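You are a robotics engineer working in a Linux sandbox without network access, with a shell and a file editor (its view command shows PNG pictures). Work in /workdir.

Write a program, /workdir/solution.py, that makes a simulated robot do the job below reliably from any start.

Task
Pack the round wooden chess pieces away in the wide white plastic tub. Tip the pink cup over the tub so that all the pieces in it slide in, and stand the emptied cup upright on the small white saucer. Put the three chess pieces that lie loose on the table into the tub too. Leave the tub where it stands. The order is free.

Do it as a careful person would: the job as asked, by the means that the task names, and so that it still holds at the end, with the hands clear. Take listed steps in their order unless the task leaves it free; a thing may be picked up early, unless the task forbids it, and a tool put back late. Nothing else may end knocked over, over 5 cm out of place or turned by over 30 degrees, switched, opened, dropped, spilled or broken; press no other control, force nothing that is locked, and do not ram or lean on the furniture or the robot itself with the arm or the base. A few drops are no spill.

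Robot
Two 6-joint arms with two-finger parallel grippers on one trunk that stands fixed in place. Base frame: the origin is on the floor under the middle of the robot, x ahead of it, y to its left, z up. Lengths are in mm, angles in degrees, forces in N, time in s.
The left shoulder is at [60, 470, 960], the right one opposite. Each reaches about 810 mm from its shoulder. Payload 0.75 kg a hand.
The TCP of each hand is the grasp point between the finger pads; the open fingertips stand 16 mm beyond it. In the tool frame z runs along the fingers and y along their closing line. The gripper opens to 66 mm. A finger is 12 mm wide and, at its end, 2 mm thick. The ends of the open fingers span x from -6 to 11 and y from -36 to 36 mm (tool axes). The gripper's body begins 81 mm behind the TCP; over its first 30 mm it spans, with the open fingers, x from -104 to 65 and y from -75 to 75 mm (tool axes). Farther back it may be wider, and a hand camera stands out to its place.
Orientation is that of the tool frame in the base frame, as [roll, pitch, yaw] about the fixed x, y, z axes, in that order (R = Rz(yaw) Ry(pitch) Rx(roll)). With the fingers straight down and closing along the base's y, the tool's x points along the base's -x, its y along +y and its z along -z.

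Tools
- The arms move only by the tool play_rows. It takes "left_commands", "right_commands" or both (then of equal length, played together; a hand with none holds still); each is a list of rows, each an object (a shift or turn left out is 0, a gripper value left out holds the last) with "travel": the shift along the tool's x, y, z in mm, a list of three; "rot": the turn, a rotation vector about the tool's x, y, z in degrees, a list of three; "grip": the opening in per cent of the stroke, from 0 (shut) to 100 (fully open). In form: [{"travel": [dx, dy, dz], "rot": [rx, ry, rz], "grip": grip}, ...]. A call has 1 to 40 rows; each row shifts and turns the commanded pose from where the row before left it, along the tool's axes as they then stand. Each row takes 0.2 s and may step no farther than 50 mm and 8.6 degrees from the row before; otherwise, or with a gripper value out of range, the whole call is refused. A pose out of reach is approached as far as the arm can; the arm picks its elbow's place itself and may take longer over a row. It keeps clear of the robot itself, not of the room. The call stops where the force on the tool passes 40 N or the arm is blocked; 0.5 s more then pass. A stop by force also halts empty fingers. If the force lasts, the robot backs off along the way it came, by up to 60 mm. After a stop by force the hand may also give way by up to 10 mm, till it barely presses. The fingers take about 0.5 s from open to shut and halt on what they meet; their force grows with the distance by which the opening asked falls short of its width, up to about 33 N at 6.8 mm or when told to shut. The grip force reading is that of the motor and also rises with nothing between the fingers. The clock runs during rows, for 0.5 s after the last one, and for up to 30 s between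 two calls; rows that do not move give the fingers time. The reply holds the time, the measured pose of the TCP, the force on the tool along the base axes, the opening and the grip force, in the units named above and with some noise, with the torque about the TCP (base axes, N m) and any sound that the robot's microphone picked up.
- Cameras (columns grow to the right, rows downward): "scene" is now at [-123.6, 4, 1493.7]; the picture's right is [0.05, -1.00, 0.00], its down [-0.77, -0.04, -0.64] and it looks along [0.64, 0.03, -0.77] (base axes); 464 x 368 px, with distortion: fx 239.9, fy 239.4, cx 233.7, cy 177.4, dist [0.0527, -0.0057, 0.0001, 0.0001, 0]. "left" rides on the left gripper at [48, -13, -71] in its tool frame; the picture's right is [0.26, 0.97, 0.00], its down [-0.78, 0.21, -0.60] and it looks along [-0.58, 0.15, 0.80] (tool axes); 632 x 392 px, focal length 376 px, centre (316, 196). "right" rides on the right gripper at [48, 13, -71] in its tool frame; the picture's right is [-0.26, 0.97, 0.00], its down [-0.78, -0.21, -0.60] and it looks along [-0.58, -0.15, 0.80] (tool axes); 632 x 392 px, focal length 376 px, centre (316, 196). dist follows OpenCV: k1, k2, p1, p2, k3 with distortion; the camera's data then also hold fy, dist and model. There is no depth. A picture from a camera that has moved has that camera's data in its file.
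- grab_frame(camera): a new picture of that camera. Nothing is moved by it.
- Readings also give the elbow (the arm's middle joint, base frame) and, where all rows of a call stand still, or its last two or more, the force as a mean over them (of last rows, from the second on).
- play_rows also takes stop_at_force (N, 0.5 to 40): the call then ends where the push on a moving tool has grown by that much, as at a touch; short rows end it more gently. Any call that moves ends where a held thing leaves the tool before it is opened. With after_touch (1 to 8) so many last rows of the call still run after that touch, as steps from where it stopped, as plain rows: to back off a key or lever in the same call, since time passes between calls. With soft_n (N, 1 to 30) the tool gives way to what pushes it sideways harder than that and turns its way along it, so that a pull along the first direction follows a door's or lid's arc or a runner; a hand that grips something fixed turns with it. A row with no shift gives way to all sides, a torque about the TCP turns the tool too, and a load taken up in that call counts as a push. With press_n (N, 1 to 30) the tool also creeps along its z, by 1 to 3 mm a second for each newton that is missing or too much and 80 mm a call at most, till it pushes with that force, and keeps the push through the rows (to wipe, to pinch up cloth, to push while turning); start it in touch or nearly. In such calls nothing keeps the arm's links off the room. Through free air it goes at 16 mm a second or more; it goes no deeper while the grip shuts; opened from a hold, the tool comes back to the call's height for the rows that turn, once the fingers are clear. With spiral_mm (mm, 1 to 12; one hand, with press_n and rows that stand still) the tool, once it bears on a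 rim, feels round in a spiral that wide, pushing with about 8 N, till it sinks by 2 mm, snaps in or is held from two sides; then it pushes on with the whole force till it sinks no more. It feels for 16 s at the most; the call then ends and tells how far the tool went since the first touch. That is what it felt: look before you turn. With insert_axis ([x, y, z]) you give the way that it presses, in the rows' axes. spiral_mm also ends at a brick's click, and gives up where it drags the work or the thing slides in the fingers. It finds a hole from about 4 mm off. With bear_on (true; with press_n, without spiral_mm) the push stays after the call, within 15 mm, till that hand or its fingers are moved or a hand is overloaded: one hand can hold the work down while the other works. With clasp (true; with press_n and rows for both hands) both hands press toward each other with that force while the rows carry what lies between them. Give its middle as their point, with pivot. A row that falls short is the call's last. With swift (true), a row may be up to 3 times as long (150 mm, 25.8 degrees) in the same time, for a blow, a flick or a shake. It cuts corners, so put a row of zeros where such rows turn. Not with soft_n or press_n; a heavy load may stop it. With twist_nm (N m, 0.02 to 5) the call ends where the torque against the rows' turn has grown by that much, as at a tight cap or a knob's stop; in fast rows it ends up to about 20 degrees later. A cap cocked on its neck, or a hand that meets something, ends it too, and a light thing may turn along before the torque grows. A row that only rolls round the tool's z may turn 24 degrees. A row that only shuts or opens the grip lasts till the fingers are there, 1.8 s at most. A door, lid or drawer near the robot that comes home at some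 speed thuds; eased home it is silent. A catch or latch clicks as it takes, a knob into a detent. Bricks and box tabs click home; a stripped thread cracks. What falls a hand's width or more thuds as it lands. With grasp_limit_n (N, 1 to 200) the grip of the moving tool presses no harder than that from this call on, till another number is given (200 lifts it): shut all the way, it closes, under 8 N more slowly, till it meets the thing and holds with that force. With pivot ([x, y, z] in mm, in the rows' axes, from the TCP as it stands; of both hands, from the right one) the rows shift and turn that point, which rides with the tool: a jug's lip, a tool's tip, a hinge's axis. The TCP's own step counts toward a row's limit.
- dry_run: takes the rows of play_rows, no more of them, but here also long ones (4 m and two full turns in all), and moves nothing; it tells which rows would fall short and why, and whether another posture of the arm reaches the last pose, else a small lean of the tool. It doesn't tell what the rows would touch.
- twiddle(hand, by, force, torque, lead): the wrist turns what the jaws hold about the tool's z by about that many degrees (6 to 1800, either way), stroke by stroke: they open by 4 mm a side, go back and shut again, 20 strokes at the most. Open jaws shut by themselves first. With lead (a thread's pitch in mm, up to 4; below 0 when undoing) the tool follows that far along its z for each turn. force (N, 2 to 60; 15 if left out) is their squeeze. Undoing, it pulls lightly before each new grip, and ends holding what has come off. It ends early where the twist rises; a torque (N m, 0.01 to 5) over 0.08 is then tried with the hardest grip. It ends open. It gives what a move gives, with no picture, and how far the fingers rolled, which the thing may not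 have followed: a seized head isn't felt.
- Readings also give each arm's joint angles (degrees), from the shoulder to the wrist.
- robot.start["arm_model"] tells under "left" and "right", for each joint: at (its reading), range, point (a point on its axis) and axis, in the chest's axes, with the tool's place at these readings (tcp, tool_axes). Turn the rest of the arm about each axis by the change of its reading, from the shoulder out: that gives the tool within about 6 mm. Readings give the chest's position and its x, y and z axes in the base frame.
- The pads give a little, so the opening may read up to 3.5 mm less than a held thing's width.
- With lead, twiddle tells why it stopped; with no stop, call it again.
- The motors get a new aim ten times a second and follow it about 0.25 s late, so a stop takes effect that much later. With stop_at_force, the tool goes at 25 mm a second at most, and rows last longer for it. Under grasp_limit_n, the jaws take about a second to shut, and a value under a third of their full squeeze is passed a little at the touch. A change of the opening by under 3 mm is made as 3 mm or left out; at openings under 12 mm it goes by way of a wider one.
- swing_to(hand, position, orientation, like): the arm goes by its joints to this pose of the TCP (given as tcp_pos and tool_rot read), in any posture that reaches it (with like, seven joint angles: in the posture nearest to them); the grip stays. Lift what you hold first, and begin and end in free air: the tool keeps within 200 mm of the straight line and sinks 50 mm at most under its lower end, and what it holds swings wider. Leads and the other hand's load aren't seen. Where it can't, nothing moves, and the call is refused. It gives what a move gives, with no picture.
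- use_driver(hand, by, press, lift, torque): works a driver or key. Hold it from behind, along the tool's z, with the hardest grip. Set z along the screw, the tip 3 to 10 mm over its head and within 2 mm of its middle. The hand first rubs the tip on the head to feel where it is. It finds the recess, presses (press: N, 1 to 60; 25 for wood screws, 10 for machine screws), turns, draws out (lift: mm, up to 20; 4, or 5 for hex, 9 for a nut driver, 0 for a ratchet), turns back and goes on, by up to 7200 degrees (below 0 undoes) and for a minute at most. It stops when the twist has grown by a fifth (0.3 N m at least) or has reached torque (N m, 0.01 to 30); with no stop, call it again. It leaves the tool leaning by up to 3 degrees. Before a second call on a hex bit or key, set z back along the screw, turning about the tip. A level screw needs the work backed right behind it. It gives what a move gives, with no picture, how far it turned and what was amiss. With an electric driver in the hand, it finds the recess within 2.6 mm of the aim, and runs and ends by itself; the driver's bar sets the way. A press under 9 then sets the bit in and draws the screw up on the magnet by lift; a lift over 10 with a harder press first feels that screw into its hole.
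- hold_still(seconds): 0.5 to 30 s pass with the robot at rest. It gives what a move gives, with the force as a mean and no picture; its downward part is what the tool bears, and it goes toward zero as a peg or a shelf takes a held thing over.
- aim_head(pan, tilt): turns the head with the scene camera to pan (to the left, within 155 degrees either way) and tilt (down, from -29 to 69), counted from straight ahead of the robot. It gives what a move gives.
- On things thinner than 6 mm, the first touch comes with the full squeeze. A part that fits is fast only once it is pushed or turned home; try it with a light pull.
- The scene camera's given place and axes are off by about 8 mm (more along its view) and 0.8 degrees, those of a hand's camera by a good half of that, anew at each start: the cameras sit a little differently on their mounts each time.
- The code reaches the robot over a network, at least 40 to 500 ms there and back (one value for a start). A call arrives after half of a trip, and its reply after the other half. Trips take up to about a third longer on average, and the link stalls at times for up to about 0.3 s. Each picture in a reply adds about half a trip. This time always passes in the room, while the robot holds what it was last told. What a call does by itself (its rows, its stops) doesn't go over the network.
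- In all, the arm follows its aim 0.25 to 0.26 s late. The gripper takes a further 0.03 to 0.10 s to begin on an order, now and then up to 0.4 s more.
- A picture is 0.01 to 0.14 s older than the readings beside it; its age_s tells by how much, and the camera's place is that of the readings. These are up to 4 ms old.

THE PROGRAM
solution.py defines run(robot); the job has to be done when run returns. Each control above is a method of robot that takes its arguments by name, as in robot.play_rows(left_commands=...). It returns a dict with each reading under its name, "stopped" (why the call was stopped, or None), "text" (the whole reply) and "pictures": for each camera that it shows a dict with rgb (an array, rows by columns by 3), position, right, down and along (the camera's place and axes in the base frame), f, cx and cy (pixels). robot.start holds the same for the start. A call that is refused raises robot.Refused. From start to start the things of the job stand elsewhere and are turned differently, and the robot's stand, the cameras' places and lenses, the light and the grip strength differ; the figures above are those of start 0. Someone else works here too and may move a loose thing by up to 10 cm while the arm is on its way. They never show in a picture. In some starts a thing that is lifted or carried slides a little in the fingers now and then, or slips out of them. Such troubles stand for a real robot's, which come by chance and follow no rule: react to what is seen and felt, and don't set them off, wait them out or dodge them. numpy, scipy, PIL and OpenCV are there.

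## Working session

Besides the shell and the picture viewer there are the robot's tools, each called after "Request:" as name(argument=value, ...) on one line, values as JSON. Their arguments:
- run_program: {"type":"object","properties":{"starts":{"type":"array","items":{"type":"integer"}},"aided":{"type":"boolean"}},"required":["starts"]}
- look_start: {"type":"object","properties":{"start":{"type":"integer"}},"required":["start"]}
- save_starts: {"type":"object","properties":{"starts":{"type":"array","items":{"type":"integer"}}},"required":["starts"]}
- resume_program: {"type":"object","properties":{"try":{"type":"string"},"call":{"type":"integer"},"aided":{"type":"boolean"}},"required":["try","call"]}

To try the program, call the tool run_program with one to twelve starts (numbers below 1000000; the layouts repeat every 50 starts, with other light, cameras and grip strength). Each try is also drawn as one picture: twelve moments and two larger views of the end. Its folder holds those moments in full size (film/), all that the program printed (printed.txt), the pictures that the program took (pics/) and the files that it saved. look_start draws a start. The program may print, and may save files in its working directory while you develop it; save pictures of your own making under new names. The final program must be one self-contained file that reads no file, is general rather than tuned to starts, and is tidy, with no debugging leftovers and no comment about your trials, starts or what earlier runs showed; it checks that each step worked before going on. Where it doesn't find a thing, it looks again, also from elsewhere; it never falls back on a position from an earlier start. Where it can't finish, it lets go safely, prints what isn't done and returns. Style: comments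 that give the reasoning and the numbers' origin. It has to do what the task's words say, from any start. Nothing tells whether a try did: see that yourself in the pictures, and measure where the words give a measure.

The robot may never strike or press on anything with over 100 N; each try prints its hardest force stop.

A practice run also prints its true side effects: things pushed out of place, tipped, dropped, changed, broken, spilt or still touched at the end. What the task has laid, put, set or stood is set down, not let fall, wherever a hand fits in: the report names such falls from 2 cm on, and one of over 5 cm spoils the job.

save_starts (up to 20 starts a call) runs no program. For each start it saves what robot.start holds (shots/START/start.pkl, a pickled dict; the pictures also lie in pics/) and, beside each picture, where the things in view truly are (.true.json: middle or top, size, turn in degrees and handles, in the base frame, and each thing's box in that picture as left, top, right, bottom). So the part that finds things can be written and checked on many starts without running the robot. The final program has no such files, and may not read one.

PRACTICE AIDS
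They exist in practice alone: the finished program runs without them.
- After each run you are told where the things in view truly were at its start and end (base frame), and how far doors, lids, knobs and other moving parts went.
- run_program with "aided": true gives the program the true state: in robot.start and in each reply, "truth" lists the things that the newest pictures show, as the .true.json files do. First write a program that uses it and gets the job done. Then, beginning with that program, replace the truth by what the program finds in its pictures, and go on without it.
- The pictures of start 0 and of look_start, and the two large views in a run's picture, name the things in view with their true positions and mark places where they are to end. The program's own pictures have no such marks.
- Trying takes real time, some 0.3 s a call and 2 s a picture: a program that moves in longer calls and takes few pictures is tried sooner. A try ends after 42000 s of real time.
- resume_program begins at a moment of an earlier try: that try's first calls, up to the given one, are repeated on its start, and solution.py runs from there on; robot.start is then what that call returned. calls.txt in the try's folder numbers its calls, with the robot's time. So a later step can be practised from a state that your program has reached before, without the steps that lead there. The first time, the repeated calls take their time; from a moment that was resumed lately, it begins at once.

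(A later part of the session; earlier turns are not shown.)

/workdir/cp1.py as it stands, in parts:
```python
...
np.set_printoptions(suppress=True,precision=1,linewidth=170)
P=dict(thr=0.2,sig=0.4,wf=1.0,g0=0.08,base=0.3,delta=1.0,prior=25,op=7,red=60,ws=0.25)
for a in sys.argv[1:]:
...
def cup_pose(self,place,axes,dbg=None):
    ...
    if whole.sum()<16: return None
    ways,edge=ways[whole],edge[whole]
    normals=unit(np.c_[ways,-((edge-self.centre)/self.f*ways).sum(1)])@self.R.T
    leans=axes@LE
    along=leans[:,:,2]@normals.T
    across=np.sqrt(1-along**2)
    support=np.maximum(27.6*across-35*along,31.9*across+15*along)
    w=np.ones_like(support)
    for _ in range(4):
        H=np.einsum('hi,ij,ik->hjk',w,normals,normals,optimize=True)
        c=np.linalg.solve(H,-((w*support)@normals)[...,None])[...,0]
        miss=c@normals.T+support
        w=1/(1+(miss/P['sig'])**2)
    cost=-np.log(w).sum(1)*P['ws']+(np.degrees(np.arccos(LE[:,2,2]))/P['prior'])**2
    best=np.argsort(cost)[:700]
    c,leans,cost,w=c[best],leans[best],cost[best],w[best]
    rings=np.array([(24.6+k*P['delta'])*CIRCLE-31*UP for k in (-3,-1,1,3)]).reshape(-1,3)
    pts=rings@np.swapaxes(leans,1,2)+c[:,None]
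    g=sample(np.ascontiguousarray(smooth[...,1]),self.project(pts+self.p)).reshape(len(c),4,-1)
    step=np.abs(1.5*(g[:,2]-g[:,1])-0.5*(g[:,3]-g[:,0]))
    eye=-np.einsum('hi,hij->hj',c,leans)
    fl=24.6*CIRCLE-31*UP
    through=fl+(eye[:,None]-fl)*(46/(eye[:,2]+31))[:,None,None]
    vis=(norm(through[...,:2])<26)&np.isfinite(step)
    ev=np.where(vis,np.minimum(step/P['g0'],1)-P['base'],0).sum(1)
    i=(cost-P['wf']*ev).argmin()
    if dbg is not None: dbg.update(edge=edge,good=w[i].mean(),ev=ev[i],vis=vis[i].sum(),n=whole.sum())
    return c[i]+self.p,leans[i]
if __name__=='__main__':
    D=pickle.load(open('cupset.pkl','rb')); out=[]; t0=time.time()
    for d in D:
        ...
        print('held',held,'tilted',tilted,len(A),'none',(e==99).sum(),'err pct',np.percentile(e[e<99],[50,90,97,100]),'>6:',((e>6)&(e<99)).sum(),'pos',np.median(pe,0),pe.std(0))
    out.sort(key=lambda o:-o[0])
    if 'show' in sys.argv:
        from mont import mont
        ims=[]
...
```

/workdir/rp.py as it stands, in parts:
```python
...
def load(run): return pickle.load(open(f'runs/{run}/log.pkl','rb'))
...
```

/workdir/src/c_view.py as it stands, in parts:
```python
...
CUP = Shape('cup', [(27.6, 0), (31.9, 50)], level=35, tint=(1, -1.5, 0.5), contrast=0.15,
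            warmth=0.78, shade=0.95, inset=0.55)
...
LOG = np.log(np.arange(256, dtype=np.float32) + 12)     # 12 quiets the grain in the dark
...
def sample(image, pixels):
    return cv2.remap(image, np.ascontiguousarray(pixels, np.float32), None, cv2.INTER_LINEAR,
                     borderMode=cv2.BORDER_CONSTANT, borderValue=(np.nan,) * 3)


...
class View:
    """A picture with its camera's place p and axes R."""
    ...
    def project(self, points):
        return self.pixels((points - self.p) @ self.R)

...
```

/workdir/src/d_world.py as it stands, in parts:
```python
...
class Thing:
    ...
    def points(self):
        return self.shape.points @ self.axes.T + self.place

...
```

```bash
cd /workdir && cat src/f_job.py
```

```text
# --------------------------------------------------------------------------------------- job

LOOSE_PIECES = 3
PIECE_WIDTH = 30.0      # the opening that holds a piece
CUP_FORCE = 12          # N: some twenty times the weight of the filled cup, and easy on its wall
HAND_OVER = 30          # the cost of setting a thing down for the other arm


class Stopped(Exception):
    """A move ended before its last row, or the hand has lost its load."""


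class CannotGoOn(Exception):
    """There is no way to do the next step."""


class Job:
    def __init__(self, robot):
        self.robot = robot
        self.arms = [Arm(name, robot.start) for name in ('left', 'right')]
        self.world = World({arm.name: arm for arm in self.arms})
        self.plan = Planner(self.world)
        self.active = self.arms[0]
        self.put_away = 0           # loose pieces known to be in the tub
        self.given_up = set()       # the shapes for which the whole table was searched in vain
        self.failed_grips = []      # the closing lines of the attempts since the last good pick
        self.pours = 0
        self.tipped = False         # whether the last pour is yet to be found wanting
        self.emptied = False        # whether the cup was seen to be empty
        shots = [self.world.prepare(camera, robot.start['pictures'][camera])
                 for camera in ('scene', 'left', 'right')]
        for see in (self.world.see_vessels, self.world.see_pieces):
            for shot in shots:
                see(shot)

    # Moving. Rows are queued and played only when a reading or picture is needed, in few calls.

    def other(self, arm):
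        return self.arms[arm is self.arms[0]]

    def holder(self):
        return next((arm for arm in self.arms if arm.load), None)

    def travel(self, arm, q, pace=None):
        """Queue a clear route; an empty hand opens on the way."""
        for via in self.plan.route(arm, arm.goal, q):
            arm.move(via, pace or (CARRY if arm.load else FREE), None if arm.load else 100)

    def park(self, arm):
        if not (arm.load or beside(arm.goal, self.plan.rest(arm))):
            self.travel(arm, self.plan.rest(arm))

    def use(self, arm):
        self.active = arm
        self.park(self.other(arm))

    def give_way(self):
        """Let the working arm wait for as many rows as the other needs to get out of its way."""
        arm = self.active
        middles = []
        for each in (arm, self.other(arm)):
            p, R = each.pose(np.array([each.joints] + [row.joints for row in each.queue]))
            middles.append(p - 100 * R[..., 2])
        mine, theirs = middles
        need = min(230, norm(mine[0] - theirs[0]) - 5)      # two hands' widths
        rows = np.arange(len(mine) + len(theirs))
        for wait in range(len(theirs)):
            between = mine.take(rows - wait, 0, mode='clip') - theirs.take(rows, 0, mode='clip')
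            if norm(between).min() > need:
                break
        if arm.queue:
            arm.queue[:0] = [Row(arm.command, None, arm.joints)] * wait

    def play(self, **options):
        """Play all queued rows, and check that they ran and that the hands kept their loads."""
        self.give_way()
        while any(arm.queue for arm in self.arms):
            count = min(max(len(arm.queue) for arm in self.arms), 40)
            commands = {arm.name + '_commands': arm.take_rows(count)
                        for arm in self.arms if arm.queue}
            if any(norm(row['travel']) > 49.9 or norm(row['rot']) > 8.55
                   for rows in commands.values() for row in rows):
                options['swift'] = True
            try:
                reply = self.robot.play_rows(**commands, **options)
            except self.robot.Refused as why:
                for arm in self.arms:
                    arm.drop_rows(stopped=False)
                raise Stopped(why) from why
            trouble = reply['stopped'] or ', '.join(key for key in reply if 'out of reach' in key)
            for arm in self.arms:
                arm.take_reading(reply)
                if trouble:
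                    arm.drop_rows(reply['stopped'])
                if arm.load and arm.width < arm.load.width - 7:
                    trouble = self.note_slip(arm)
                elif arm.load and arm.width > letting_go(arm.load) - 3:
                    arm.load = None
            if trouble:
                raise Stopped(trouble)

    def note_slip(self, arm):
        shape, below = arm.load.shape, np.r_[arm.pose(arm.joints)[0][:2], self.world.table]
        arm.load, arm.queue = None, []
        self.world.lost_at[shape] = below
        well_within = TUB.radius - 2 * PIECE.radius
        if shape is PIECE and apart(below, self.world.the(TUB).foot) < well_within:
            self.put_away += 1      # the last look round would show it if it had bounced out
        return f'the {shape.name} slipped out of the {arm.name} hand'

    def recover(self):
        """After a stop, free the fingers of an empty hand and draw back from the table."""
        for arm in self.arms:
            p, R = arm.pose(arm.goal)
            if not arm.load and arm.width < OPEN - 1:
                arm.stay(100)
            if p[2] < self.world.table + 100:
                away = UP if arm.load else unit(UP - R[:, 2])
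                arm.move(arm.shifted(arm.goal, 50 * away), GENTLE)

    def grip(self, arm, thing, width, **options):
        """Shut the fingers, and tell whether they hold a thing of about that width."""
        goal = arm.goal
        for second in (False, True):
            arm.stay()
            arm.stay(0)
            self.play(**options)
            if second or (arm.pose(arm.joints)[0] - arm.pose(goal)[0])[2] < 5:
                break
            # Friction has left the hand so high that it has only the thing's top edge.
            arm.stay(100)
            arm.move(goal, GENTLE, creep=True)
        if abs(arm.width - width) > 6:
            arm.stay(100)
            return False
        arm.load = Load(thing, *arm.pose(arm.joints), arm.width)
        self.world.things.remove(thing)
        return True

    # Looking

    def look(self, camera):
        self.play()
        shot = self.world.prepare(camera, self.robot.grab_frame(camera=camera)['pictures'][camera])
        self.world.see_vessels(shot)
        self.world.see_pieces(shot)
        return shot

    def confirm(self, shape, *cameras):
        """Look with one camera after another till one shows where the thing is now."""
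        for camera in cameras:
            if self.look(camera).things(shape):
                break

    def viewpoints(self, shape):
        """Bring one camera after another to bear, the likeliest places for the shape first."""
        hint = self.world.lost_at.pop(shape, None)
        yield 'scene'
        if hint is not None:
            around = np.vstack([np.zeros(3), 50 * CIRCLE[::8], 100 * CIRCLE[::4]])
            yield from self.point_at(hint + around)
        elif shape is PIECE:        # one that was never seen lies where no picture has reached
            yield from self.sweep(0, 3)
        for arm in self.arms:
            self.park(arm)
        since = len(self.world.shots)
        yield from ('scene', 'left', 'right')
        yield from self.sweep(since, 4)
        yield from self.sweep(len(self.world.shots), 12)    # all of it, from closer by

    def sweep(self, since, looks):
        """Point the hands at the parts of the table that no shot from that one on has shown."""
        tried = []
        for _ in range(looks):
            spots = [spot for spot in self.world.unseen(since)
                     if all(apart(spot, other) > 70 for other in tried)]
            if spots:
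                tried.append(spots[0])
                yield from self.point_at(np.array(spots))

    def point_at(self, spots):
        plan = cheapest(self.plan.look_at(arm, spots) for arm in self.arms)
        if plan:
            self.use(plan.arm)
            self.travel(plan.arm, plan.path[0])
            yield plan.arm.name

    def find(self, shape):
        """The tub, cup or saucer, searched for if its place isn't known."""
        cameras = self.viewpoints(shape)
        while not self.world.the(shape):
            camera = shape not in self.given_up and next(cameras, None)
            if not camera:
                self.given_up.add(shape)
                raise CannotGoOn(f'the {shape.name} is nowhere to be seen')
            self.look(camera)
        return self.world.the(shape)

    def find_piece(self):
        """Search for a missing piece; one that slipped out of the hand may be in the tub."""
        for camera in self.viewpoints(PIECE):
            self.put_away = max(self.put_away, self.look(camera).packed)
            if self.world.all(PIECE) or self.put_away >= LOOSE_PIECES:
                return
        self.given_up.add(PIECE)

    def approach(self, thing, plan_for):
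        """Go to the first stage of a plan for a thing and look, till it is seen to lie still.

        Someone may be moving it, so it has to be where it was at the look before.
        Gives the thing and the plan for it, or None if either is lost.
        """
        still = False
        for _ in range(10):
            plan = plan_for(thing)
            if not plan:
                break
            arm, before = plan.arm, thing.place
            self.use(arm)
            if not beside(arm.goal, plan.path[0]) or arm.width < OPEN - 1:
                self.travel(arm, plan.path[0])
            elif still:
                return thing, plan
            found = min(self.look(arm.name).things(thing.shape), default=None,
                        key=lambda seen: apart(seen.place, before))
            if not found or apart(found.place, before) > 130:
                self.world.forget(thing)
                break
            still, thing = found is thing and apart(found.place, before) < 6, found
        return None, None

    # The loose pieces

    def pieces_step(self):
        """Do the next step with the loose pieces; False if there is none."""
        if self.holder():
            self.put_piece(self.holder())
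        elif self.world.all(PIECE):
            self.pick_piece()
        elif self.put_away < LOOSE_PIECES and PIECE not in self.given_up:
            self.find_piece()
        else:
            return False
        return True

    def pick_piece(self):
        self.find(TUB)
        pick = partial(self.plan.pick, avoid=self.failed_grips)
        options = []
        for arm in self.arms:
            plans = {piece: plan for piece in self.world.all(PIECE) if (plan := pick(arm, piece))}
            if plans:
                piece = min(plans, key=lambda piece: plans[piece].cost)
                cost, _, path = plans[piece]
                load = Load(piece, *arm.pose(path[-1]), PIECE_WIDTH)
                put = self.plan.put(arm, path[0], load, *self.plan.tub_spots())
                cost += min(put.cost, HAND_OVER) if put else 2 * HAND_OVER
                options.append((cost, arm, piece))
        if not options:
            raise CannotGoOn('no hand gets at the loose pieces')
        _, arm, piece = min(options, key=lambda option: option[0])
        piece, plan = self.approach(piece, partial(pick, arm))
        # Should this attempt fail, the next one sees and grips the piece from another side.
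        self.failed_grips.append(arm.pose(arm.goal)[1][:, 1])
        if piece:
            hover, near, grasp = plan.path
            arm.move(near, CARRY)
            arm.move(grasp, GENTLE)
            if self.grip(arm, piece, PIECE_WIDTH):
                self.failed_grips = []
                arm.move(arm.shifted(near, 20 * UP), CARRY)
            else:
                arm.move(hover, CARRY)

    def put_piece(self, arm, aside=False):
        """Set the piece down in the tub, or else on the table where the other arm reaches it."""
        load, world = arm.load, self.world
        spots = partial(self.plan.table_spots, load) if aside else self.plan.tub_spots
        for looked in (False, True):
            plan = self.plan.put(arm, arm.goal, load, *spots())
            if not plan and aside:
                raise CannotGoOn('there is no free spot for a piece')
            if not plan:
                self.put_piece(arm, aside=True)
                return
            if not beside(arm.goal, plan.path[0]):
                self.travel(arm, plan.path[0])
            if not (looked or aside):
                self.confirm(TUB, arm.name, self.other(arm).name, 'scene')
        above, near, down = plan.path
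        arm.move(near, CARRY)
        arm.move(down, GENTLE)
        arm.stay()
        arm.stay(100 * letting_go(load) / OPEN)
        self.play()
        p, R = arm.pose(arm.joints)
        place = np.r_[(p + R @ load.place)[:2], world.table + PIECE.level]
        if aside:
            Thing(world, PIECE, place)
        else:
            world.pack(place)
            self.put_away += 1
        arm.load = None
        arm.move(near, GENTLE)
        arm.move(above, CARRY)

    # The cup

    def cup_stands(self):
        """Whether the cup was seen from close by to stand upright in the saucer's bowl."""
        cup, saucer = self.world.the(CUP), self.world.the(SAUCER)
        return bool(cup and saucer and cup.raised and apart(cup.foot, saucer.foot) < 12
                    and cup.axes[2, 2] > np.cos(np.radians(7)))

    def cup_step(self):
        """Do the next step with the cup; False if there is none."""
        arm = self.holder()
        if arm and self.tipped:
            self.stand_cup(arm)
        elif arm:
            self.pour(arm)
        elif not (self.tipped and self.cup_stands()):
            self.take_cup()
        else:
            return False
        return True

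    def cup_options(self, cup, tilt):
        """For each arm and side: the whole errand's cost, and how to take and stand the cup."""
        for arm in self.arms:
            for side in (-1, 1):
                take = partial(self.plan.take_cup, arm, tilt=tilt, side=side)
                plan = take(cup)
                if not plan:
                    continue
                cost, (_, _, grasp, start) = plan.cost, plan.path
                load = Load(cup, *arm.pose(grasp), CUP_WIDTH)
                if not self.tipped:
                    pour = self.plan.pour(arm, start, load)
                    if not pour:
                        yield cost + 15 * HAND_OVER, take, None
                        continue
                    cost, start = cost + pour.cost, pour.path[LEANING]
                stand = self.plan.stand(arm, start, load, *self.plan.saucer_spot())
                yield cost + (stand.cost if stand else 5 * HAND_OVER), take, stand

    def take_cup(self):
        saucer, _, cup = self.find(SAUCER), self.find(TUB), self.find(CUP)
        options = []
        for tilt in CUP_TILTS:
            if not any(stand for _, _, stand in options):
                options += self.cup_options(cup, tilt)
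        if not options:
            raise CannotGoOn('no hand gets at the cup')
        _, take, stand = min(options, key=lambda option: option[0])
        bare = apart(cup.foot, saucer.foot) > 60
        if stand and bare and stand.arm.name not in saucer.seen_closely_by:
            # The held cup will hide the saucer. So look at it now, in the posture in which the
            # cup will be set down, for the arm's errors are then the same.
            arm, place = stand.arm, saucer.place
            if not self.approach(saucer, lambda seen: Plan(0, arm, [
                    arm.shifted(stand.path[-1], seen.place - place)]))[0]:
                return
        cup, plan = self.approach(self.find(CUP), take)
        if cup and not (self.tipped and self.cup_stands()):
            _, near, grasp, lifted = plan.path
            plan.arm.move(near, CARRY)
            plan.arm.move(grasp, GENTLE)
            if self.grip(plan.arm, cup, CUP_WIDTH, grasp_limit_n=CUP_FORCE):
                plan.arm.move(lifted, GENTLE)
            else:
                plan.arm.move(near, GENTLE)

    def pour(self, arm):
        tip = CUP_TIP + 12 * min(self.pours, 1)     # steeper for what stayed behind
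        for looked in (False, True):
            plan = (self.plan.pour(arm, arm.goal, arm.load, tip)
                    or self.plan.pour(arm, arm.goal, arm.load))
            if not plan:
                self.stand_cup(arm, aside=True)
                return
            carry, roll = np.split(plan.path, [OVER_TUB + 1])
            for q in carry[-1:] if beside(arm.goal, carry[-1]) else carry:
                arm.move(q, CARRY)
            if not looked:
                shot = self.look(arm.name)
                self.world.see_hold(shot)
                if not shot.things(TUB):
                    self.confirm(TUB, self.other(arm).name, 'scene')
        for q in roll:
            arm.move(q, CARRY)
        for _ in range(3):      # the arm trails by a row, and the pieces slide out within two
            arm.stay()
        for q in plan.path[[LEANING + 2, LEANING]]:     # whatever is left in it stays there
            arm.move(q, FREE)
        self.pours += 1
        self.tipped = True

    def stand_cup(self, arm, aside=False):
        """Stand the cup on the saucer, or else on the table where the other arm reaches it."""
        load, world = arm.load, self.world
        spots = partial(self.plan.table_spots, load) if aside else self.plan.saucer_spot
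        for looked in (False, True):
            plan = self.plan.stand(arm, arm.goal, load, *spots())
            if not plan and aside:
                raise CannotGoOn('there is no free spot for the cup')
            if not plan:
                self.stand_cup(arm, aside=True)
                return
            if not beside(arm.goal, plan.path[0]):
                self.travel(arm, plan.path[0])
            if not looked:
                if not aside:
                    self.confirm(SAUCER, self.other(arm).name, 'scene')
                self.emptied = world.see_hold(self.look(arm.name))
                if self.tipped and not self.emptied and self.pours < 3:
                    self.tipped = False
                    return
        _, near, down, back, clear = plan.path
        arm.move(near, GENTLE)
        self.play()
        arm.move(down, GENTLE, creep=True)
        arm.stay()
        arm.stay(100)
        arm.move(back, GENTLE)
        arm.move(clear, CARRY)
        self.look(arm.name)

    # The whole

    def persist(self, step, most):
        """Repeat a step till it has nothing left to do, drawing back after each stop."""
        for _ in range(most):
            try:
                if not step():
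                    return
            except Stopped as why:
                print('Stopped:', why)
                self.recover()
            except CannotGoOn as why:
                print('Stuck:', why)
                return

    def let_go(self):
        """Set down what a hand still holds; False if there is nothing."""
        arm = self.holder()
        if arm:
            (self.put_piece if arm.load.shape is PIECE else self.stand_cup)(arm, aside=True)
        return bool(arm)

    def look_over(self):
        """With the hands clear, look for anything that has fallen or been moved."""
        for arm in self.arms:
            self.park(arm)
        self.look('scene')
        self.look(self.active.name)

    def undone(self):
        missing = max(LOOSE_PIECES - self.put_away, len(self.world.all(PIECE)))
        return [text for text, is_so in (
            (f'{missing} loose piece(s) not in the tub', missing > 0),
            ('the cup is not seen to be emptied', not self.emptied),
            ('the cup is not seen to stand upright on the saucer', not self.cup_stands())) if is_so]


def run(robot):
    job = Job(robot)
    for _ in range(3):      # the later rounds mend what the last look finds amiss
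        for step, most in ((job.pieces_step, 20), (job.let_go, 3), (job.cup_step, 14),
                           (job.let_go, 3), (job.look_over, 3)):
            job.persist(step, most)
        if not job.undone():
            print('Done.')
            return
    print('Not done:', '; '.join(job.undone()))
```

```bash
cd /workdir && sed -n 308,326p src/d_world.py; python - <<'E'
import re
s=open('cp1.py').read()
s=s.replace("D=pickle.load(open('cupset.pkl','rb')); out=[]","D=[d for d in pickle.load(open('cupset.pkl','rb')) if d['tilt']<50]; out=[]")
s=s.replace("    out.sort(key=lambda o:-o[0])","    out.sort(key=lambda o:-o[0])\n    if 'held' in sys.argv: out=[o for o in out if o[1]['held']]\n    if 'free' in sys.argv: out=[o for o in out if not o[1]['held']]")
open('cp1.py','w').write(s)
E
python cp1.py show held
```

```text
    def within(self, view, sighting, shape):
        """Whether a sighting lies within the outline of the known thing of that shape."""
        return any(cv2.pointPolygonTest(cv2.convexHull(np.float32(view.project(thing.points))),
                                        tuple(view.project(sighting.place)), False) > 0
                   for thing in self.all(shape))

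    def see_pieces(self, shot):
        """Note the loose pieces and those in the tub, and forget those that are plainly gone."""
        view = shot.view
        unseen = self.all(PIECE)
        for new in self.sight(shot, PIECE):
            misfit = {thing: self.mismatch(shot, new, thing) for thing in unseen}
            nearest = min(misfit, key=misfit.get, default=None)
            if self.within(view, new, TUB):
                if new.size > 12:       # from farther off, a piece's print passes for a piece
                    foot = new.settled + (TUB_FLOOR - PIECE.level) * UP
                    self.packed = [old for old in self.packed      # stacked ones stay as noted
                                   if apart(old, foot) > 25 or old[2] > foot[2] + 5] + [foot]
                    shot.packed += 1
ms each 16.37411117553711
held 0 tilted 0 184 none 0 err pct [ 2.   7.7 14.5 28.3] >6: 24 pos [-1.2 -0.  -2.4] [ 6.4  4.4 16.9]
held 0 tilted 1 48 none 0 err pct [ 0.8  3.7  4.3 11. ] >6: 1 pos [ 0.3  2.  -1.2] [2.7 2.5 1.5]
held 1 tilted 0 148 none 0 err pct [1.  2.8 4.5 5.6] >6: 0 pos [-0.8  0.1 -0.8] [3.3 2.4 1.3]
held 1 tilted 1 9 none 0 err pct [12.9 17.7 19.4 20.1] >6: 6 pos [-3.9  0.3 -5.3] [2.4 1.3 4. ]
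020_start155 44 true 39 est 19 [-0.2 -1.1 -6.4] {'good': np.float64(0.29), 'ev': np.float32(29.04), 'vis': np.int64(48), 'n': np.int64(48)}
020_start155 40 true 38 est 21 [ -4.2   0.7 -11.1] {'good': np.float64(0.23), 'ev': np.float32(29.85), 'vis': np.int64(48), 'n': np.int64(48)}
020_start155 38 true 37 est 21 [ 0.2 -1.4 -5.3] {'good': np.float64(0.35), 'ev': np.float32(29.93), 'vis': np.int64(48), 'n': np.int64(48)}
020_start155 33 true 38 est 25 [-3.9  1.  -9.4] {'good': np.float64(0.27), 'ev': np.float32(26.95), 'vis': np.int64(48), 'n': np.int64(48)}
020_start155 28 true 37 est 24 [ -4.7   0.3 -10.5] {'good': np.float64(0.24), 'ev': np.float32(30.02), 'vis': np.int64(48), 'n': np.int64(48)}
020_start155 31 true 37 est 26 [-1.6 -0.8 -4.6] {'good': np.float64(0.36), 'ev': np.float32(28.58), 'vis': np.int64(48), 'n': np.int64(48)}
015_start56 38 true 7 est 13 [ 7.3 -3.2  3.3] {'good': np.float64(0.33), 'ev': np.float32(33.33), 'vis': np.int64(48), 'n': np.int64(38)}
015_start56 33 true 1 est 6 [ 2.7 -2.3  0. ] {'good': np.float64(0.48), 'ev': np.float32(32.9), 'vis': np.int64(47), 'n': np.int64(39)}
016_start66 30 true 1 est 6 [ 2.7 -8.5 -3.9] {'good': np.float64(0.51), 'ev': np.float32(31.68), 'vis': np.int64(48), 'n': np.int64(48)}
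016_start62 29 true 0 est 4 [3.7 1.2 0.4] {'good': np.float64(0.83), 'ev': np.float32(32.39), 'vis': np.int64(48), 'n': np.int64(48)}
017_start102 34 true 0 est 4 [ 1.7 -0.2 -2.8] {'good': np.float64(0.87), 'ev': np.float32(32.82), 'vis': np.int64(48), 'n': np.int64(43)}
017_start103 34 true 0 est 4 [-8.7 -1.1 -3.4] {'good': np.float64(0.86), 'ev': np.float32(33.6), 'vis': np.int64(48), 'n': np.int64(48)}
```

View /workdir/view/m.png

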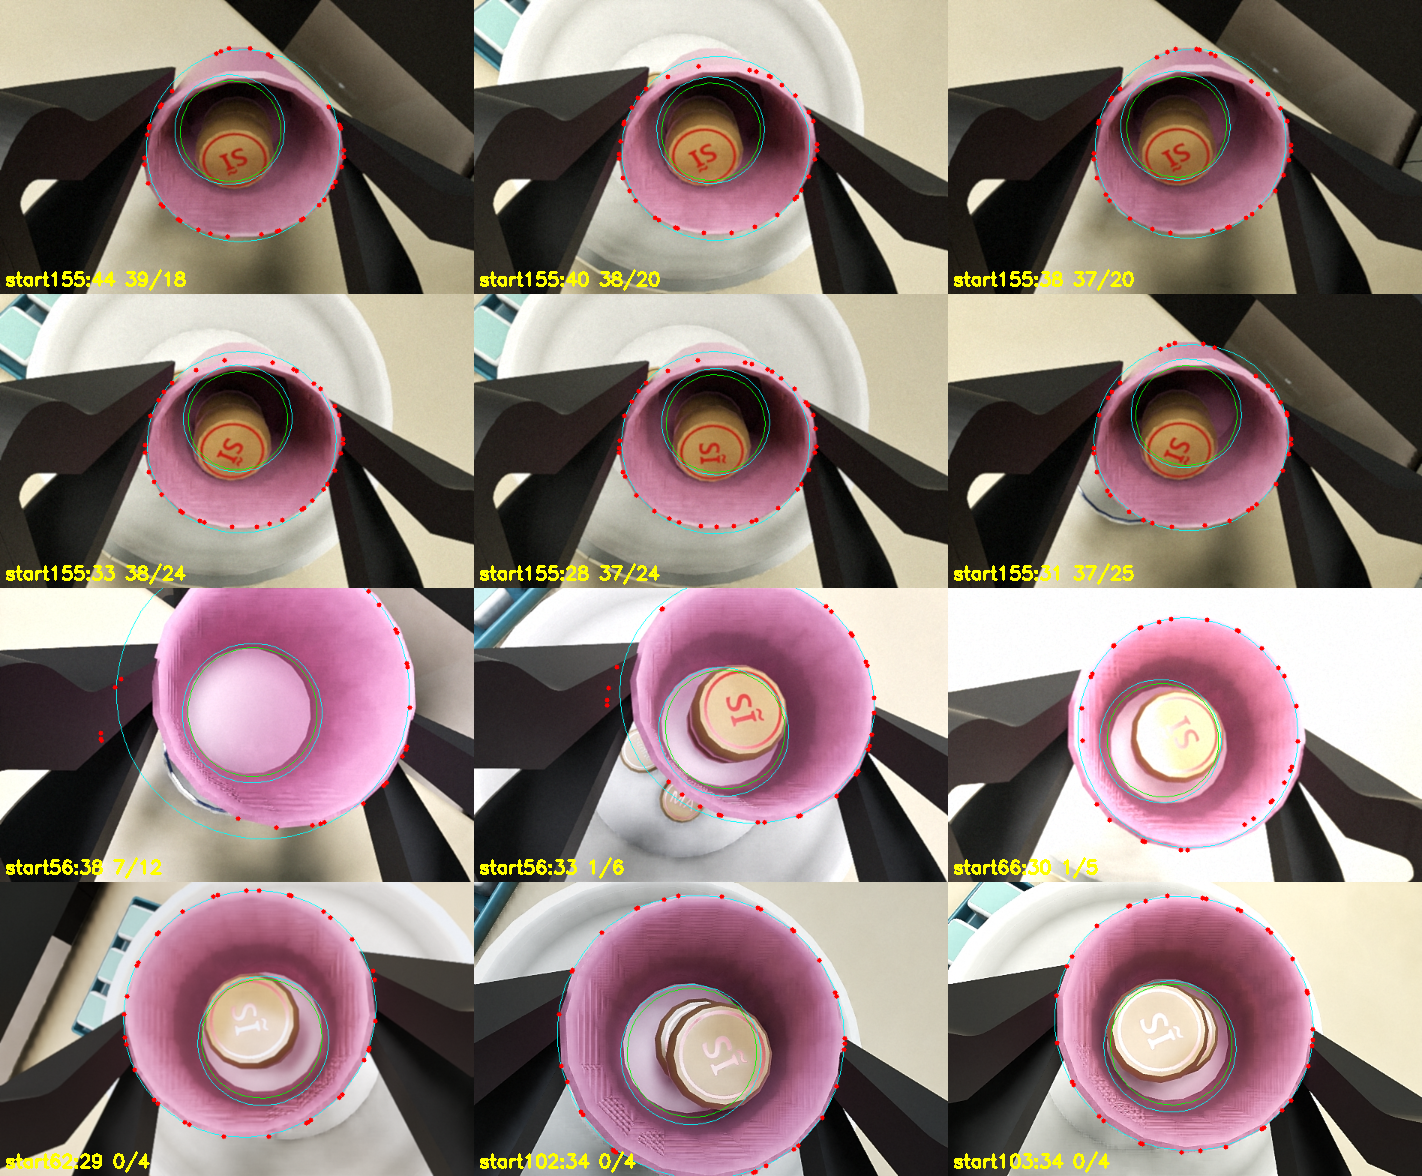

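```bash
cd /workdir && python - <<'E'
s=open('cp1.py').read()
s=s.replace("P=dict(thr=0.2,","P=dict(mode=1,thr=0.2,")
s=s.replace("""    for _ in range(4):
        H=""","""    for sig in (4,2,1,1,1):
        H=""").replace("w=1/(1+(miss/P['sig'])**2)","w=1/(1+(miss/P['sig']/sig)**2)")
s=s.replace("g=sample(np.ascontiguousarray(smooth[...,1]),","g=sample(smooth@np.float32([(0,1,0),(0,1,0),(-1,1.5,0),(-1,2,-0.5)][int(P['mode'])]),")
s=s.replace("step=np.abs(1.5*(g[:,2]-g[:,1])-0.5*(g[:,3]-g[:,0]))","step=-(1.5*(g[:,2]-g[:,1])-0.5*(g[:,3]-g[:,0])); step=np.abs(step) if P['mode']==0 else np.maximum(step,0)")
open('cp1.py','w').write(s)
E
for a in "mode=0 ws=1" "mode=1 ws=0.25" "mode=1 ws=0.7" "mode=2 ws=0.25" "mode=2 ws=0.7" "mode=2 ws=0.7 red=80" "mode=2 ws=0.7 red=80 thr=0.15"; do echo "== $a"; python cp1.py $a | tail -4; done
```

```text
== mode=0 ws=1
held 0 tilted 0 184 none 0 err pct [ 2.   8.4 14.9 39.3] >6: 25 pos [-1.2 -0.  -2.3] [ 6.7  4.8 18.5]
held 0 tilted 1 48 none 0 err pct [1.1 4.1 4.6 4.7] >6: 0 pos [ 1.   1.6 -0.7] [2.8 2.6 1.1]
held 1 tilted 0 148 none 0 err pct [ 1.   2.   3.8 13.6] >6: 2 pos [-0.8  0.2 -0.7] [3.3 2.4 1.3]
held 1 tilted 1 9 none 0 err pct [1.  4.3 5.3 5.7] >6: 0 pos [-2.2 -1.1 -1.8] [2.3 1.3 2.4]
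== mode=1 ws=0.25
held 0 tilted 0 184 none 0 err pct [ 1.   4.5 12.5 42. ] >6: 12 pos [-1.3 -0.  -2.4] [ 6.7  4.6 19.2]
held 0 tilted 1 48 none 0 err pct [0.6 1.9 2.9 8.4] >6: 1 pos [ 0.4  1.4 -2. ] [3.3 3.2 1.5]
held 1 tilted 0 148 none 0 err pct [1.  2.  2.  5.2] >6: 0 pos [-0.8  0.2 -0.8] [3.2 2.4 1.3]
held 1 tilted 1 9 none 0 err pct [ 2.9  8.3 16.4 19.9] >6: 1 pos [-2.4 -0.8 -2. ] [2.9 2.8 3.2]
== mode=1 ws=0.7
held 0 tilted 0 184 none 0 err pct [ 1.   6.2 14.9 41.2] >6: 19 pos [-1.3 -0.2 -2.4] [ 6.7  4.8 19.3]
held 0 tilted 1 48 none 0 err pct [0.8 3.3 4.7 5.3] >6: 0 pos [ 0.4  2.  -1.5] [2.8 2.7 1. ]
held 1 tilted 0 148 none 0 err pct [1.  2.  2.1 9. ] >6: 1 pos [-0.8  0.1 -0.8] [3.3 2.4 1.3]
held 1 tilted 1 9 none 0 err pct [0.8 5.5 5.7 5.8] >6: 0 pos [-2.3 -0.8 -2. ] [2.  1.4 2.5]
== mode=2 ws=0.25
held 0 tilted 0 184 none 0 err pct [ 1.   4.5  9.8 42. ] >6: 12 pos [-1.2 -0.1 -2.4] [ 6.7  4.5 19.2]
held 0 tilted 1 48 none 0 err pct [ 0.6  1.9  2.9 24.2] >6: 1 pos [ 0.8  1.4 -2. ] [3.3 3.1 1.6]
held 1 tilted 0 148 none 0 err pct [1.  2.  2.  5.2] >6: 0 pos [-0.9  0.2 -0.8] [3.2 2.4 1.3]
held 1 tilted 1 9 none 0 err pct [0.9 4.7 6.7 7.5] >6: 1 pos [-2.6 -1.2 -2. ] [1.9 1.4 2.8]
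== mode=2 ws=0.7
held 0 tilted 0 184 none 0 err pct [ 1.   5.9 15.9 41.2] >6: 18 pos [-1.4 -0.2 -2.4] [ 6.8  4.7 19. ]
held 0 tilted 1 48 none 0 err pct [0.7 3.1 4.6 4.7] >6: 0 pos [ 0.4  1.5 -1.2] [2.8 2.6 0.9]
held 1 tilted 0 148 none 0 err pct [1.  2.  2.1 9. ] >6: 1 pos [-0.8  0.1 -0.8] [3.3 2.4 1.3]
held 1 tilted 1 9 none 0 err pct [0.9 5.  5.3 5.4] >6: 0 pos [-2.3 -1.1 -2. ] [1.9 1.4 2.6]
== mode=2 ws=0.7 red=80
held 0 tilted 0 184 none 0 err pct [ 1.   6.9 19.2 38.8] >6: 21 pos [-1.3 -0.3 -2.4] [ 7.8  9.2 18.8]
held 0 tilted 1 48 none 0 err pct [0.6 3.1 4.6 4.7] >6: 0 pos [ 0.5  1.5 -1.6] [2.9 2.7 1. ]
held 1 tilted 0 148 none 0 err pct [ 1.   2.   2.  17.4] >6: 2 pos [-0.8  0.1 -0.9] [3.2 2.4 1.2]
held 1 tilted 1 9 none 0 err pct [0.8 5.1 5.5 5.7] >6: 0 pos [-2.3 -1.1 -2.1] [2.  1.4 2.6]
== mode=2 ws=0.7 red=80 thr=0.15
held 0 tilted 0 184 none 0 err pct [ 0.   2.  21.2 37.4] >6: 14 pos [-0.8  0.2 -1.2] [ 6.6  8.3 18.7]
held 0 tilted 1 48 none 0 err pct [0.6 2.2 2.9 5.3] >6: 0 pos [ 0.4  1.9 -0.7] [2.4 2.2 1. ]
held 1 tilted 0 148 none 0 err pct [ 1.   2.   2.  14.2] >6: 1 pos [-0.9  0.2 -0.7] [3.2 2.3 1.2]
held 1 tilted 1 9 none 0 err pct [ 0.8  8.2 12.4 14.2] >6: 2 pos [-2.4 -0.7 -1.8] [3.  3.3 2.9]
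```

```bash
cd /workdir && python cp1.py mode=2 ws=0.4 thr=0.16 red=65 show free | sed 's/np.float..//g; s/np.int64//g'
```

```text
ms each 14.35457587548577
held 0 tilted 0 184 none 0 err pct [ 0.   2.8 10.7 34.9] >6: 10 pos [-0.8  0.2 -1.3] [ 5.1  2.8 15.5]
held 0 tilted 1 48 none 0 err pct [ 0.6  1.6  2.5 24.2] >6: 1 pos [ 0.5  1.7 -0.8] [2.7 2.4 1.5]
held 1 tilted 0 148 none 0 err pct [1.  1.9 2.  3.5] >6: 0 pos [-0.9  0.2 -0.7] [3.2 2.4 1.3]
held 1 tilted 1 9 none 0 err pct [0.9 6.1 7.1 7.5] >6: 1 pos [-2.3 -0.7 -1.8] [2.  1.4 2.8]
020_start155 23 true 0 est 35 [  37.2   -5.2 -190.7] {'good': (0.39), 'ev': (-1.17), 'vis': (17), 'n': (32)}
018_start119 31 true 0 est 24 [  8.1   0.5 -67.1] {'good': (0.06), 'ev': (8.55), 'vis': (32), 'n': (48)}
020_start155 47 true 37 est 13 [ 5.8 -0.3 -7.1] {'good': (0.74), 'ev': (10.34), 'vis': (43), 'n': (48)}
020_start176 15 true 0 est 17 [ 15.6  16.1 -11.5] {'good': (0.26), 'ev': (0.0), 'vis': (0), 'n': (48)}
015_start76 15 true 0 est 15 [13.7 11.6 -9. ] {'good': (0.28), 'ev': (0.0), 'vis': (0), 'n': (48)}
013_start10 5 true 0 est 12 [-3.5 11.9 -5.5] {'good': (0.6), 'ev': (0.0), 'vis': (0), 'n': (24)}
016_start63 21 true 0 est 11 [  3.9   0.8 -29.9] {'good': (0.1), 'ev': (15.7), 'vis': (48), 'n': (48)}
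018_start113 22 true 0 est 10 [  5.6  -0.5 -41.9] {'good': (0.06), 'ev': (12.35), 'vis': (48), 'n': (48)}
016_start66 27 true 0 est 8 [ 17.7  -1.9 -18.2] {'good': (0.56), 'ev': (3.19), 'vis': (29), 'n': (48)}
017_start106 49 true 1 est 8 [-2.7 -1.7 -5.3] {'good': (0.68), 'ev': (-2.93), 'vis': (32), 'n': (37)}
019_start129 23 true 0 est 6 [  2.3   4.9 -28.9] {'good': (0.13), 'ev': (13.82), 'vis': (43), 'n': (43)}
016_start70 24 true 0 est 6 [-11.2  -3.7  -8.4] {'good': (0.4), 'ev': (9.04), 'vis': (28), 'n': (48)}
```

View /workdir/view/m.png

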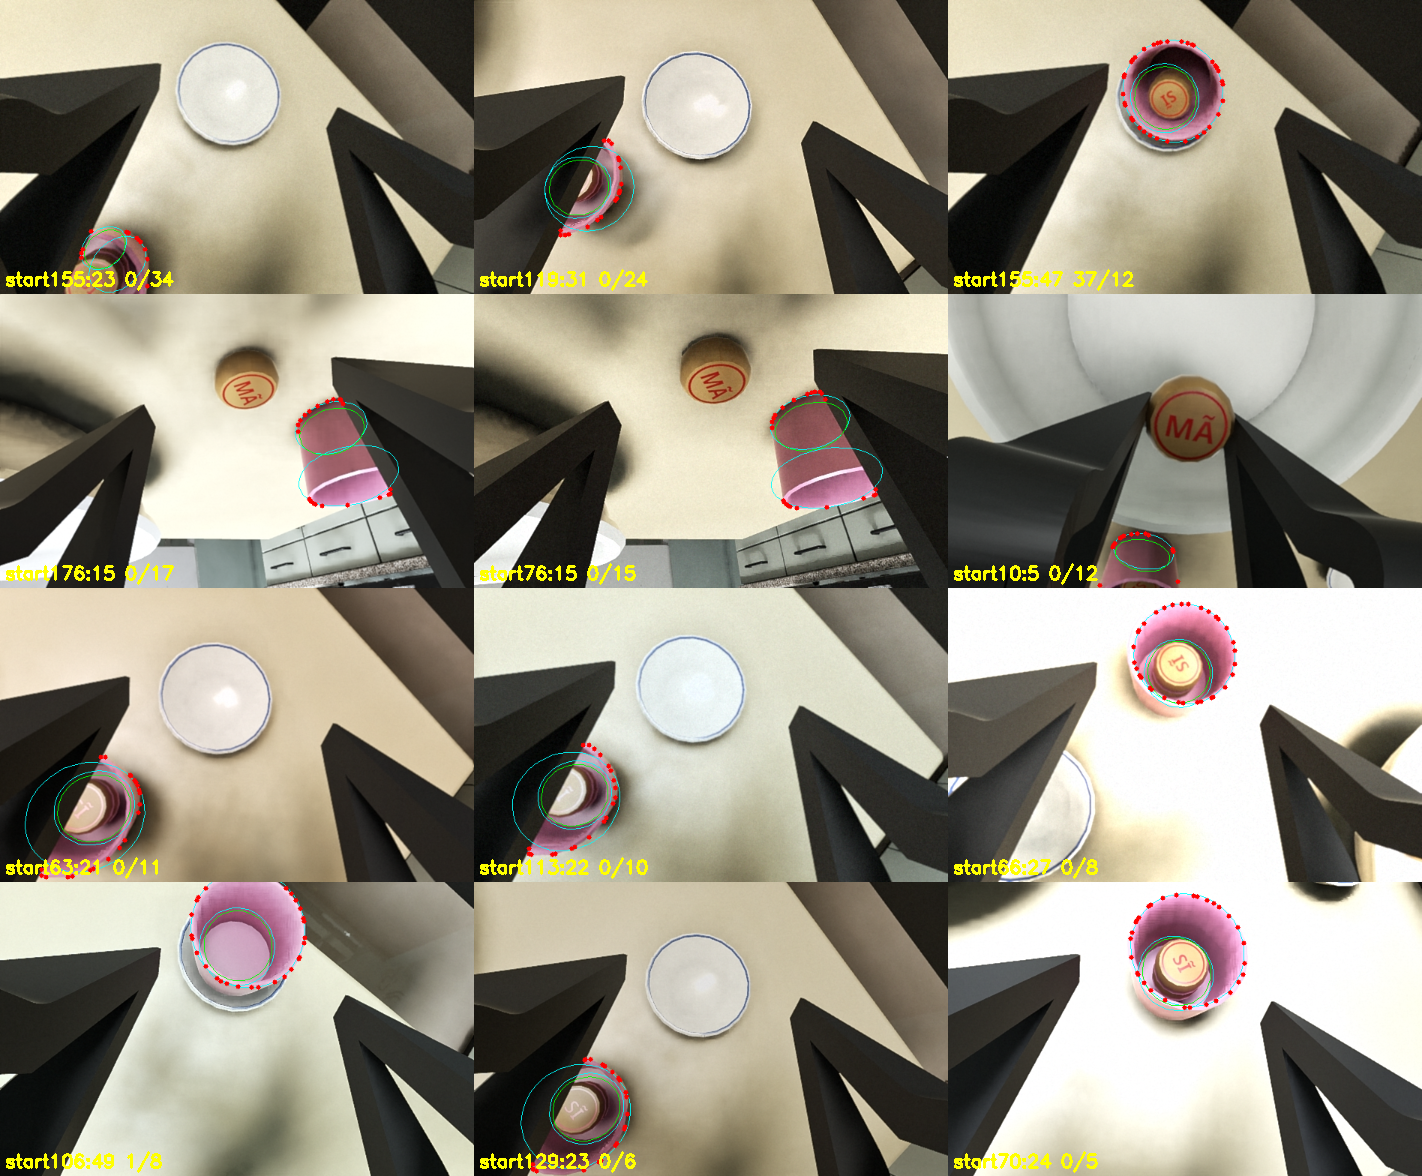

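```bash
cd /workdir && python - <<'E'
s=open('cp1.py').read()
s=s.replace("P=dict(mode=1,thr=0.2,","P=dict(loss=1,mode=2,thr=0.16,").replace("red=60,ws=0.25","red=65,ws=1")
s=s.replace("cost=-np.log(w).sum(1)*P['ws']","cost=(1-w if P['loss']==1 else 1-np.sqrt(w) if P['loss']==2 else -np.log(w)).sum(1)*P['ws']")
s=s.replace("if d['tilt']<50]","if d['tilt']<50 and (d['held'] or d['centre'][2]>761)]")
open('cp1.py','w').write(s)
E
for a in "loss=0 ws=0.4" "loss=1 ws=1" "loss=1 ws=1 sig=0.7" "loss=1 ws=1.5 sig=0.7" "loss=2 ws=1.5" "loss=2 ws=1.5 thr=0.12" "loss=2 ws=1.5 thr=0.12 op=9" "loss=2 ws=1.5 thr=0.12 g0=0.05" "loss=2 ws=1.5 thr=0.12 g0=0.12"; do echo "== $a"; python cp1.py $a | tail -4; done
```

```text
== loss=0 ws=0.4
held 0 tilted 0 69 none 0 err pct [1.  2.  4.4 7.2] >6: 1 pos [-1.6  0.2 -1. ] [3.4 1.9 2.2]
held 0 tilted 1 48 none 0 err pct [ 0.6  1.6  2.5 24.2] >6: 1 pos [ 0.5  1.7 -0.8] [2.7 2.4 1.5]
held 1 tilted 0 148 none 0 err pct [1.  1.9 2.  3.5] >6: 0 pos [-0.9  0.2 -0.7] [3.2 2.4 1.3]
held 1 tilted 1 9 none 0 err pct [0.9 6.1 7.1 7.5] >6: 1 pos [-2.3 -0.7 -1.8] [2.  1.4 2.8]
== loss=1 ws=1
held 0 tilted 0 69 none 0 err pct [1.  2.  2.8 7.2] >6: 1 pos [-1.3  0.2 -0.8] [3.5 1.9 2.3]
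held 0 tilted 1 48 none 0 err pct [ 0.6  1.6  2.6 24.2] >6: 1 pos [ 0.5  1.7 -0.8] [2.7 2.4 1.5]
held 1 tilted 0 148 none 0 err pct [1.  1.8 2.  3.5] >6: 0 pos [-0.9  0.2 -0.7] [3.2 2.4 1.3]
held 1 tilted 1 9 none 0 err pct [ 0.8  3.7 10.4 13.3] >6: 1 pos [-2.2 -1.1 -1.8] [3.4 3.3 2.2]
== loss=1 ws=1 sig=0.7
held 0 tilted 0 69 none 0 err pct [1.  2.  2.  7.2] >6: 1 pos [-1.6  0.2 -1.1] [3.5 1.9 2.3]
held 0 tilted 1 48 none 0 err pct [ 0.6  1.6  2.5 24.2] >6: 1 pos [ 0.3  1.5 -0.8] [2.7 2.4 1.4]
held 1 tilted 0 148 none 0 err pct [1.  1.9 2.  3.5] >6: 0 pos [-0.9  0.1 -0.7] [3.2 2.4 1.3]
held 1 tilted 1 9 none 0 err pct [ 0.9  6.4 11.2 13.3] >6: 1 pos [-2.3 -0.7 -1.8] [3.3 3.2 2.6]
== loss=1 ws=1.5 sig=0.7
held 0 tilted 0 69 none 0 err pct [1.  2.  4.4 7.2] >6: 1 pos [-1.3  0.2 -1. ] [3.5 1.9 2.2]
held 0 tilted 1 48 none 0 err pct [ 0.6  1.6  2.6 24.2] >6: 1 pos [ 0.5  1.7 -0.8] [2.7 2.4 1.5]
held 1 tilted 0 148 none 0 err pct [1.  1.8 2.  3.5] >6: 0 pos [-0.9  0.1 -0.7] [3.2 2.4 1.3]
held 1 tilted 1 9 none 0 err pct [ 0.8  5.7 11.  13.3] >6: 1 pos [-2.3 -1.1 -1.8] [3.3 3.2 2.3]
== loss=2 ws=1.5
held 0 tilted 0 69 none 0 err pct [1.  2.  4.4 7.2] >6: 1 pos [-1.3  0.2 -0.8] [3.4 1.9 2.2]
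held 0 tilted 1 48 none 0 err pct [ 0.6  1.6  2.6 24.2] >6: 1 pos [ 0.5  1.7 -0.8] [2.7 2.4 1.5]
held 1 tilted 0 148 none 0 err pct [1.  1.9 2.  3.5] >6: 0 pos [-0.9  0.2 -0.7] [3.2 2.4 1.3]
held 1 tilted 1 9 none 0 err pct [ 0.8  5.7 11.  13.3] >6: 1 pos [-2.2 -1.1 -1.8] [3.3 3.3 2.3]
== loss=2 ws=1.5 thr=0.12
held 0 tilted 0 69 none 0 err pct [ 1.   2.   2.3 22.4] >6: 1 pos [-0.6  0.4  0.5] [3.2 1.7 2.3]
held 0 tilted 1 48 none 0 err pct [ 0.6  1.3  2.4 24.2] >6: 1 pos [0.4 1.7 0.1] [2.4 2.  1.3]
held 1 tilted 0 148 none 0 err pct [ 1.   1.6  2.  21. ] >6: 1 pos [-1.   0.2 -0.5] [3.1 2.3 1.7]
held 1 tilted 1 9 none 0 err pct [0.9 3.  3.1 3.1] >6: 0 pos [-1.8 -1.  -1.5] [2.2 1.4 1.9]
== loss=2 ws=1.5 thr=0.12 op=9
held 0 tilted 0 69 none 0 err pct [1.  2.  2.  2.8] >6: 0 pos [-0.6  0.4  0.5] [3.2 1.7 2. ]
held 0 tilted 1 48 none 0 err pct [0.6 1.3 1.6 3. ] >6: 0 pos [0.3 1.7 0. ] [2.2 2.1 1.1]
held 1 tilted 0 148 none 0 err pct [1.  1.6 2.  4.3] >6: 0 pos [-0.9  0.2 -0.6] [3.1 2.4 1.3]
held 1 tilted 1 9 none 0 err pct [0.9 3.  3.1 3.1] >6: 0 pos [-1.8 -1.  -1.5] [2.2 1.4 1.9]
== loss=2 ws=1.5 thr=0.12 g0=0.05
held 0 tilted 0 69 none 0 err pct [ 1.   2.   2.8 22.4] >6: 2 pos [-0.6  0.4  0.6] [3.2 1.7 2.2]
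held 0 tilted 1 48 none 0 err pct [ 0.6  1.3  2.4 24.2] >6: 1 pos [0.4 1.7 0.1] [2.4 2.  1.3]
held 1 tilted 0 148 none 0 err pct [ 1.   1.9  2.  21. ] >6: 1 pos [-1.   0.2 -0.5] [3.1 2.3 1.7]
held 1 tilted 1 9 none 0 err pct [0.8 3.  3.1 3.1] >6: 0 pos [-1.8 -1.1 -1.5] [2.2 1.3 1.9]
== loss=2 ws=1.5 thr=0.12 g0=0.12
held 0 tilted 0 69 none 0 err pct [ 1.   2.   2.3 13.4] >6: 1 pos [-0.5  0.4  0.5] [3.3 1.8 2.3]
held 0 tilted 1 48 none 0 err pct [0.6 1.3 2.3 5.4] >6: 0 pos [0.3 1.9 0.1] [2.2 2.  1.2]
held 1 tilted 0 148 none 0 err pct [ 1.   1.6  2.  21. ] >6: 2 pos [-1.   0.2 -0.5] [3.1 2.3 1.7]
held 1 tilted 1 9 none 0 err pct [0.9 3.  3.1 3.1] >6: 0 pos [-1.8 -1.  -1.5] [2.2 1.4 1.9]
```

```bash
cd /workdir && cat > cp2.py <<'E'
import pickle,sys
sys.argv=['x','loss=2','ws=1.5','thr=0.12','op=9']
exec(open('cp1.py').read().split("if __name__")[0])
np.set_printoptions(precision=2)
D=[d for d in pickle.load(open('cupset.pkl','rb')) if d['tilt']<50 and (d['held'] or d['centre'][2]>761)]
rows=[]
for d in D:
    v=View(d['pic'],d['pose']); dbg={}; r=cup_pose(v,d['centre'],np.eye(3),dbg)
    sm=cv2.GaussianBlur(v.log,(5,5),1); t=sm@CUP.tint
    m=np.zeros(t.shape,np.uint8); cv2.fillConvexPoly(m,cv2.convexHull(np.int32(v.project(CUP.points@r[1].T+r[0]))),1)
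    ins=cv2.erode(m,np.ones((7,7)))>0; edge=ins&~(cv2.erode(m,np.ones((21,21)))>0)
    ring=(cv2.dilate(m,np.ones((81,81)))>0)&~(cv2.dilate(m,np.ones((11,11)))>0)
    br=ring&(sm[...,0]>LOG[110]); dk=ring&(sm[...,0]>LOG[65])&(sm[...,0]<LOG[110])
    rows.append([*np.percentile(t[br],[50,95]),np.percentile(t[dk],95) if dk.sum()>200 else np.nan,*np.percentile(t[edge],[3,20,50]),dbg['good'],dbg['ev'],dbg['n'],d['held'],d['tilt']])
R=np.array(rows,float)
for i,n in enumerate('bg50 bg95 dark95 cup3 cup20 cup50 good ev n'.split()): print(n,np.nanpercentile(R[:,i],[0,2,10,50,90,98,100]))
print(np.corrcoef(R[:,0],R[:,3])[0,1],np.corrcoef(R[:,1],R[:,3])[0,1])
E
python cp2.py
```

```text
bg50 [-0.08 -0.06 -0.04 -0.02  0.    0.02  0.04]
bg95 [-0.06 -0.05 -0.03  0.01  0.05  0.06  0.09]
dark95 [-0.06 -0.04 -0.01  0.04  0.1   0.37  0.52]
cup3 [-0.04  0.1   0.16  0.24  0.34  0.4   0.45]
cup20 [-0.02  0.18  0.22  0.32  0.41  0.46  0.49]
cup50 [0.02 0.28 0.32 0.41 0.48 0.53 0.53]
good [0.21 0.54 0.72 0.86 0.93 0.95 0.95]
ev [ 0.    4.43 11.51 25.59 33.6  33.6  33.6 ]
n [27. 32. 37. 48. 48. 48. 48.]
0.06492852740187367 -0.11970356505506301
```

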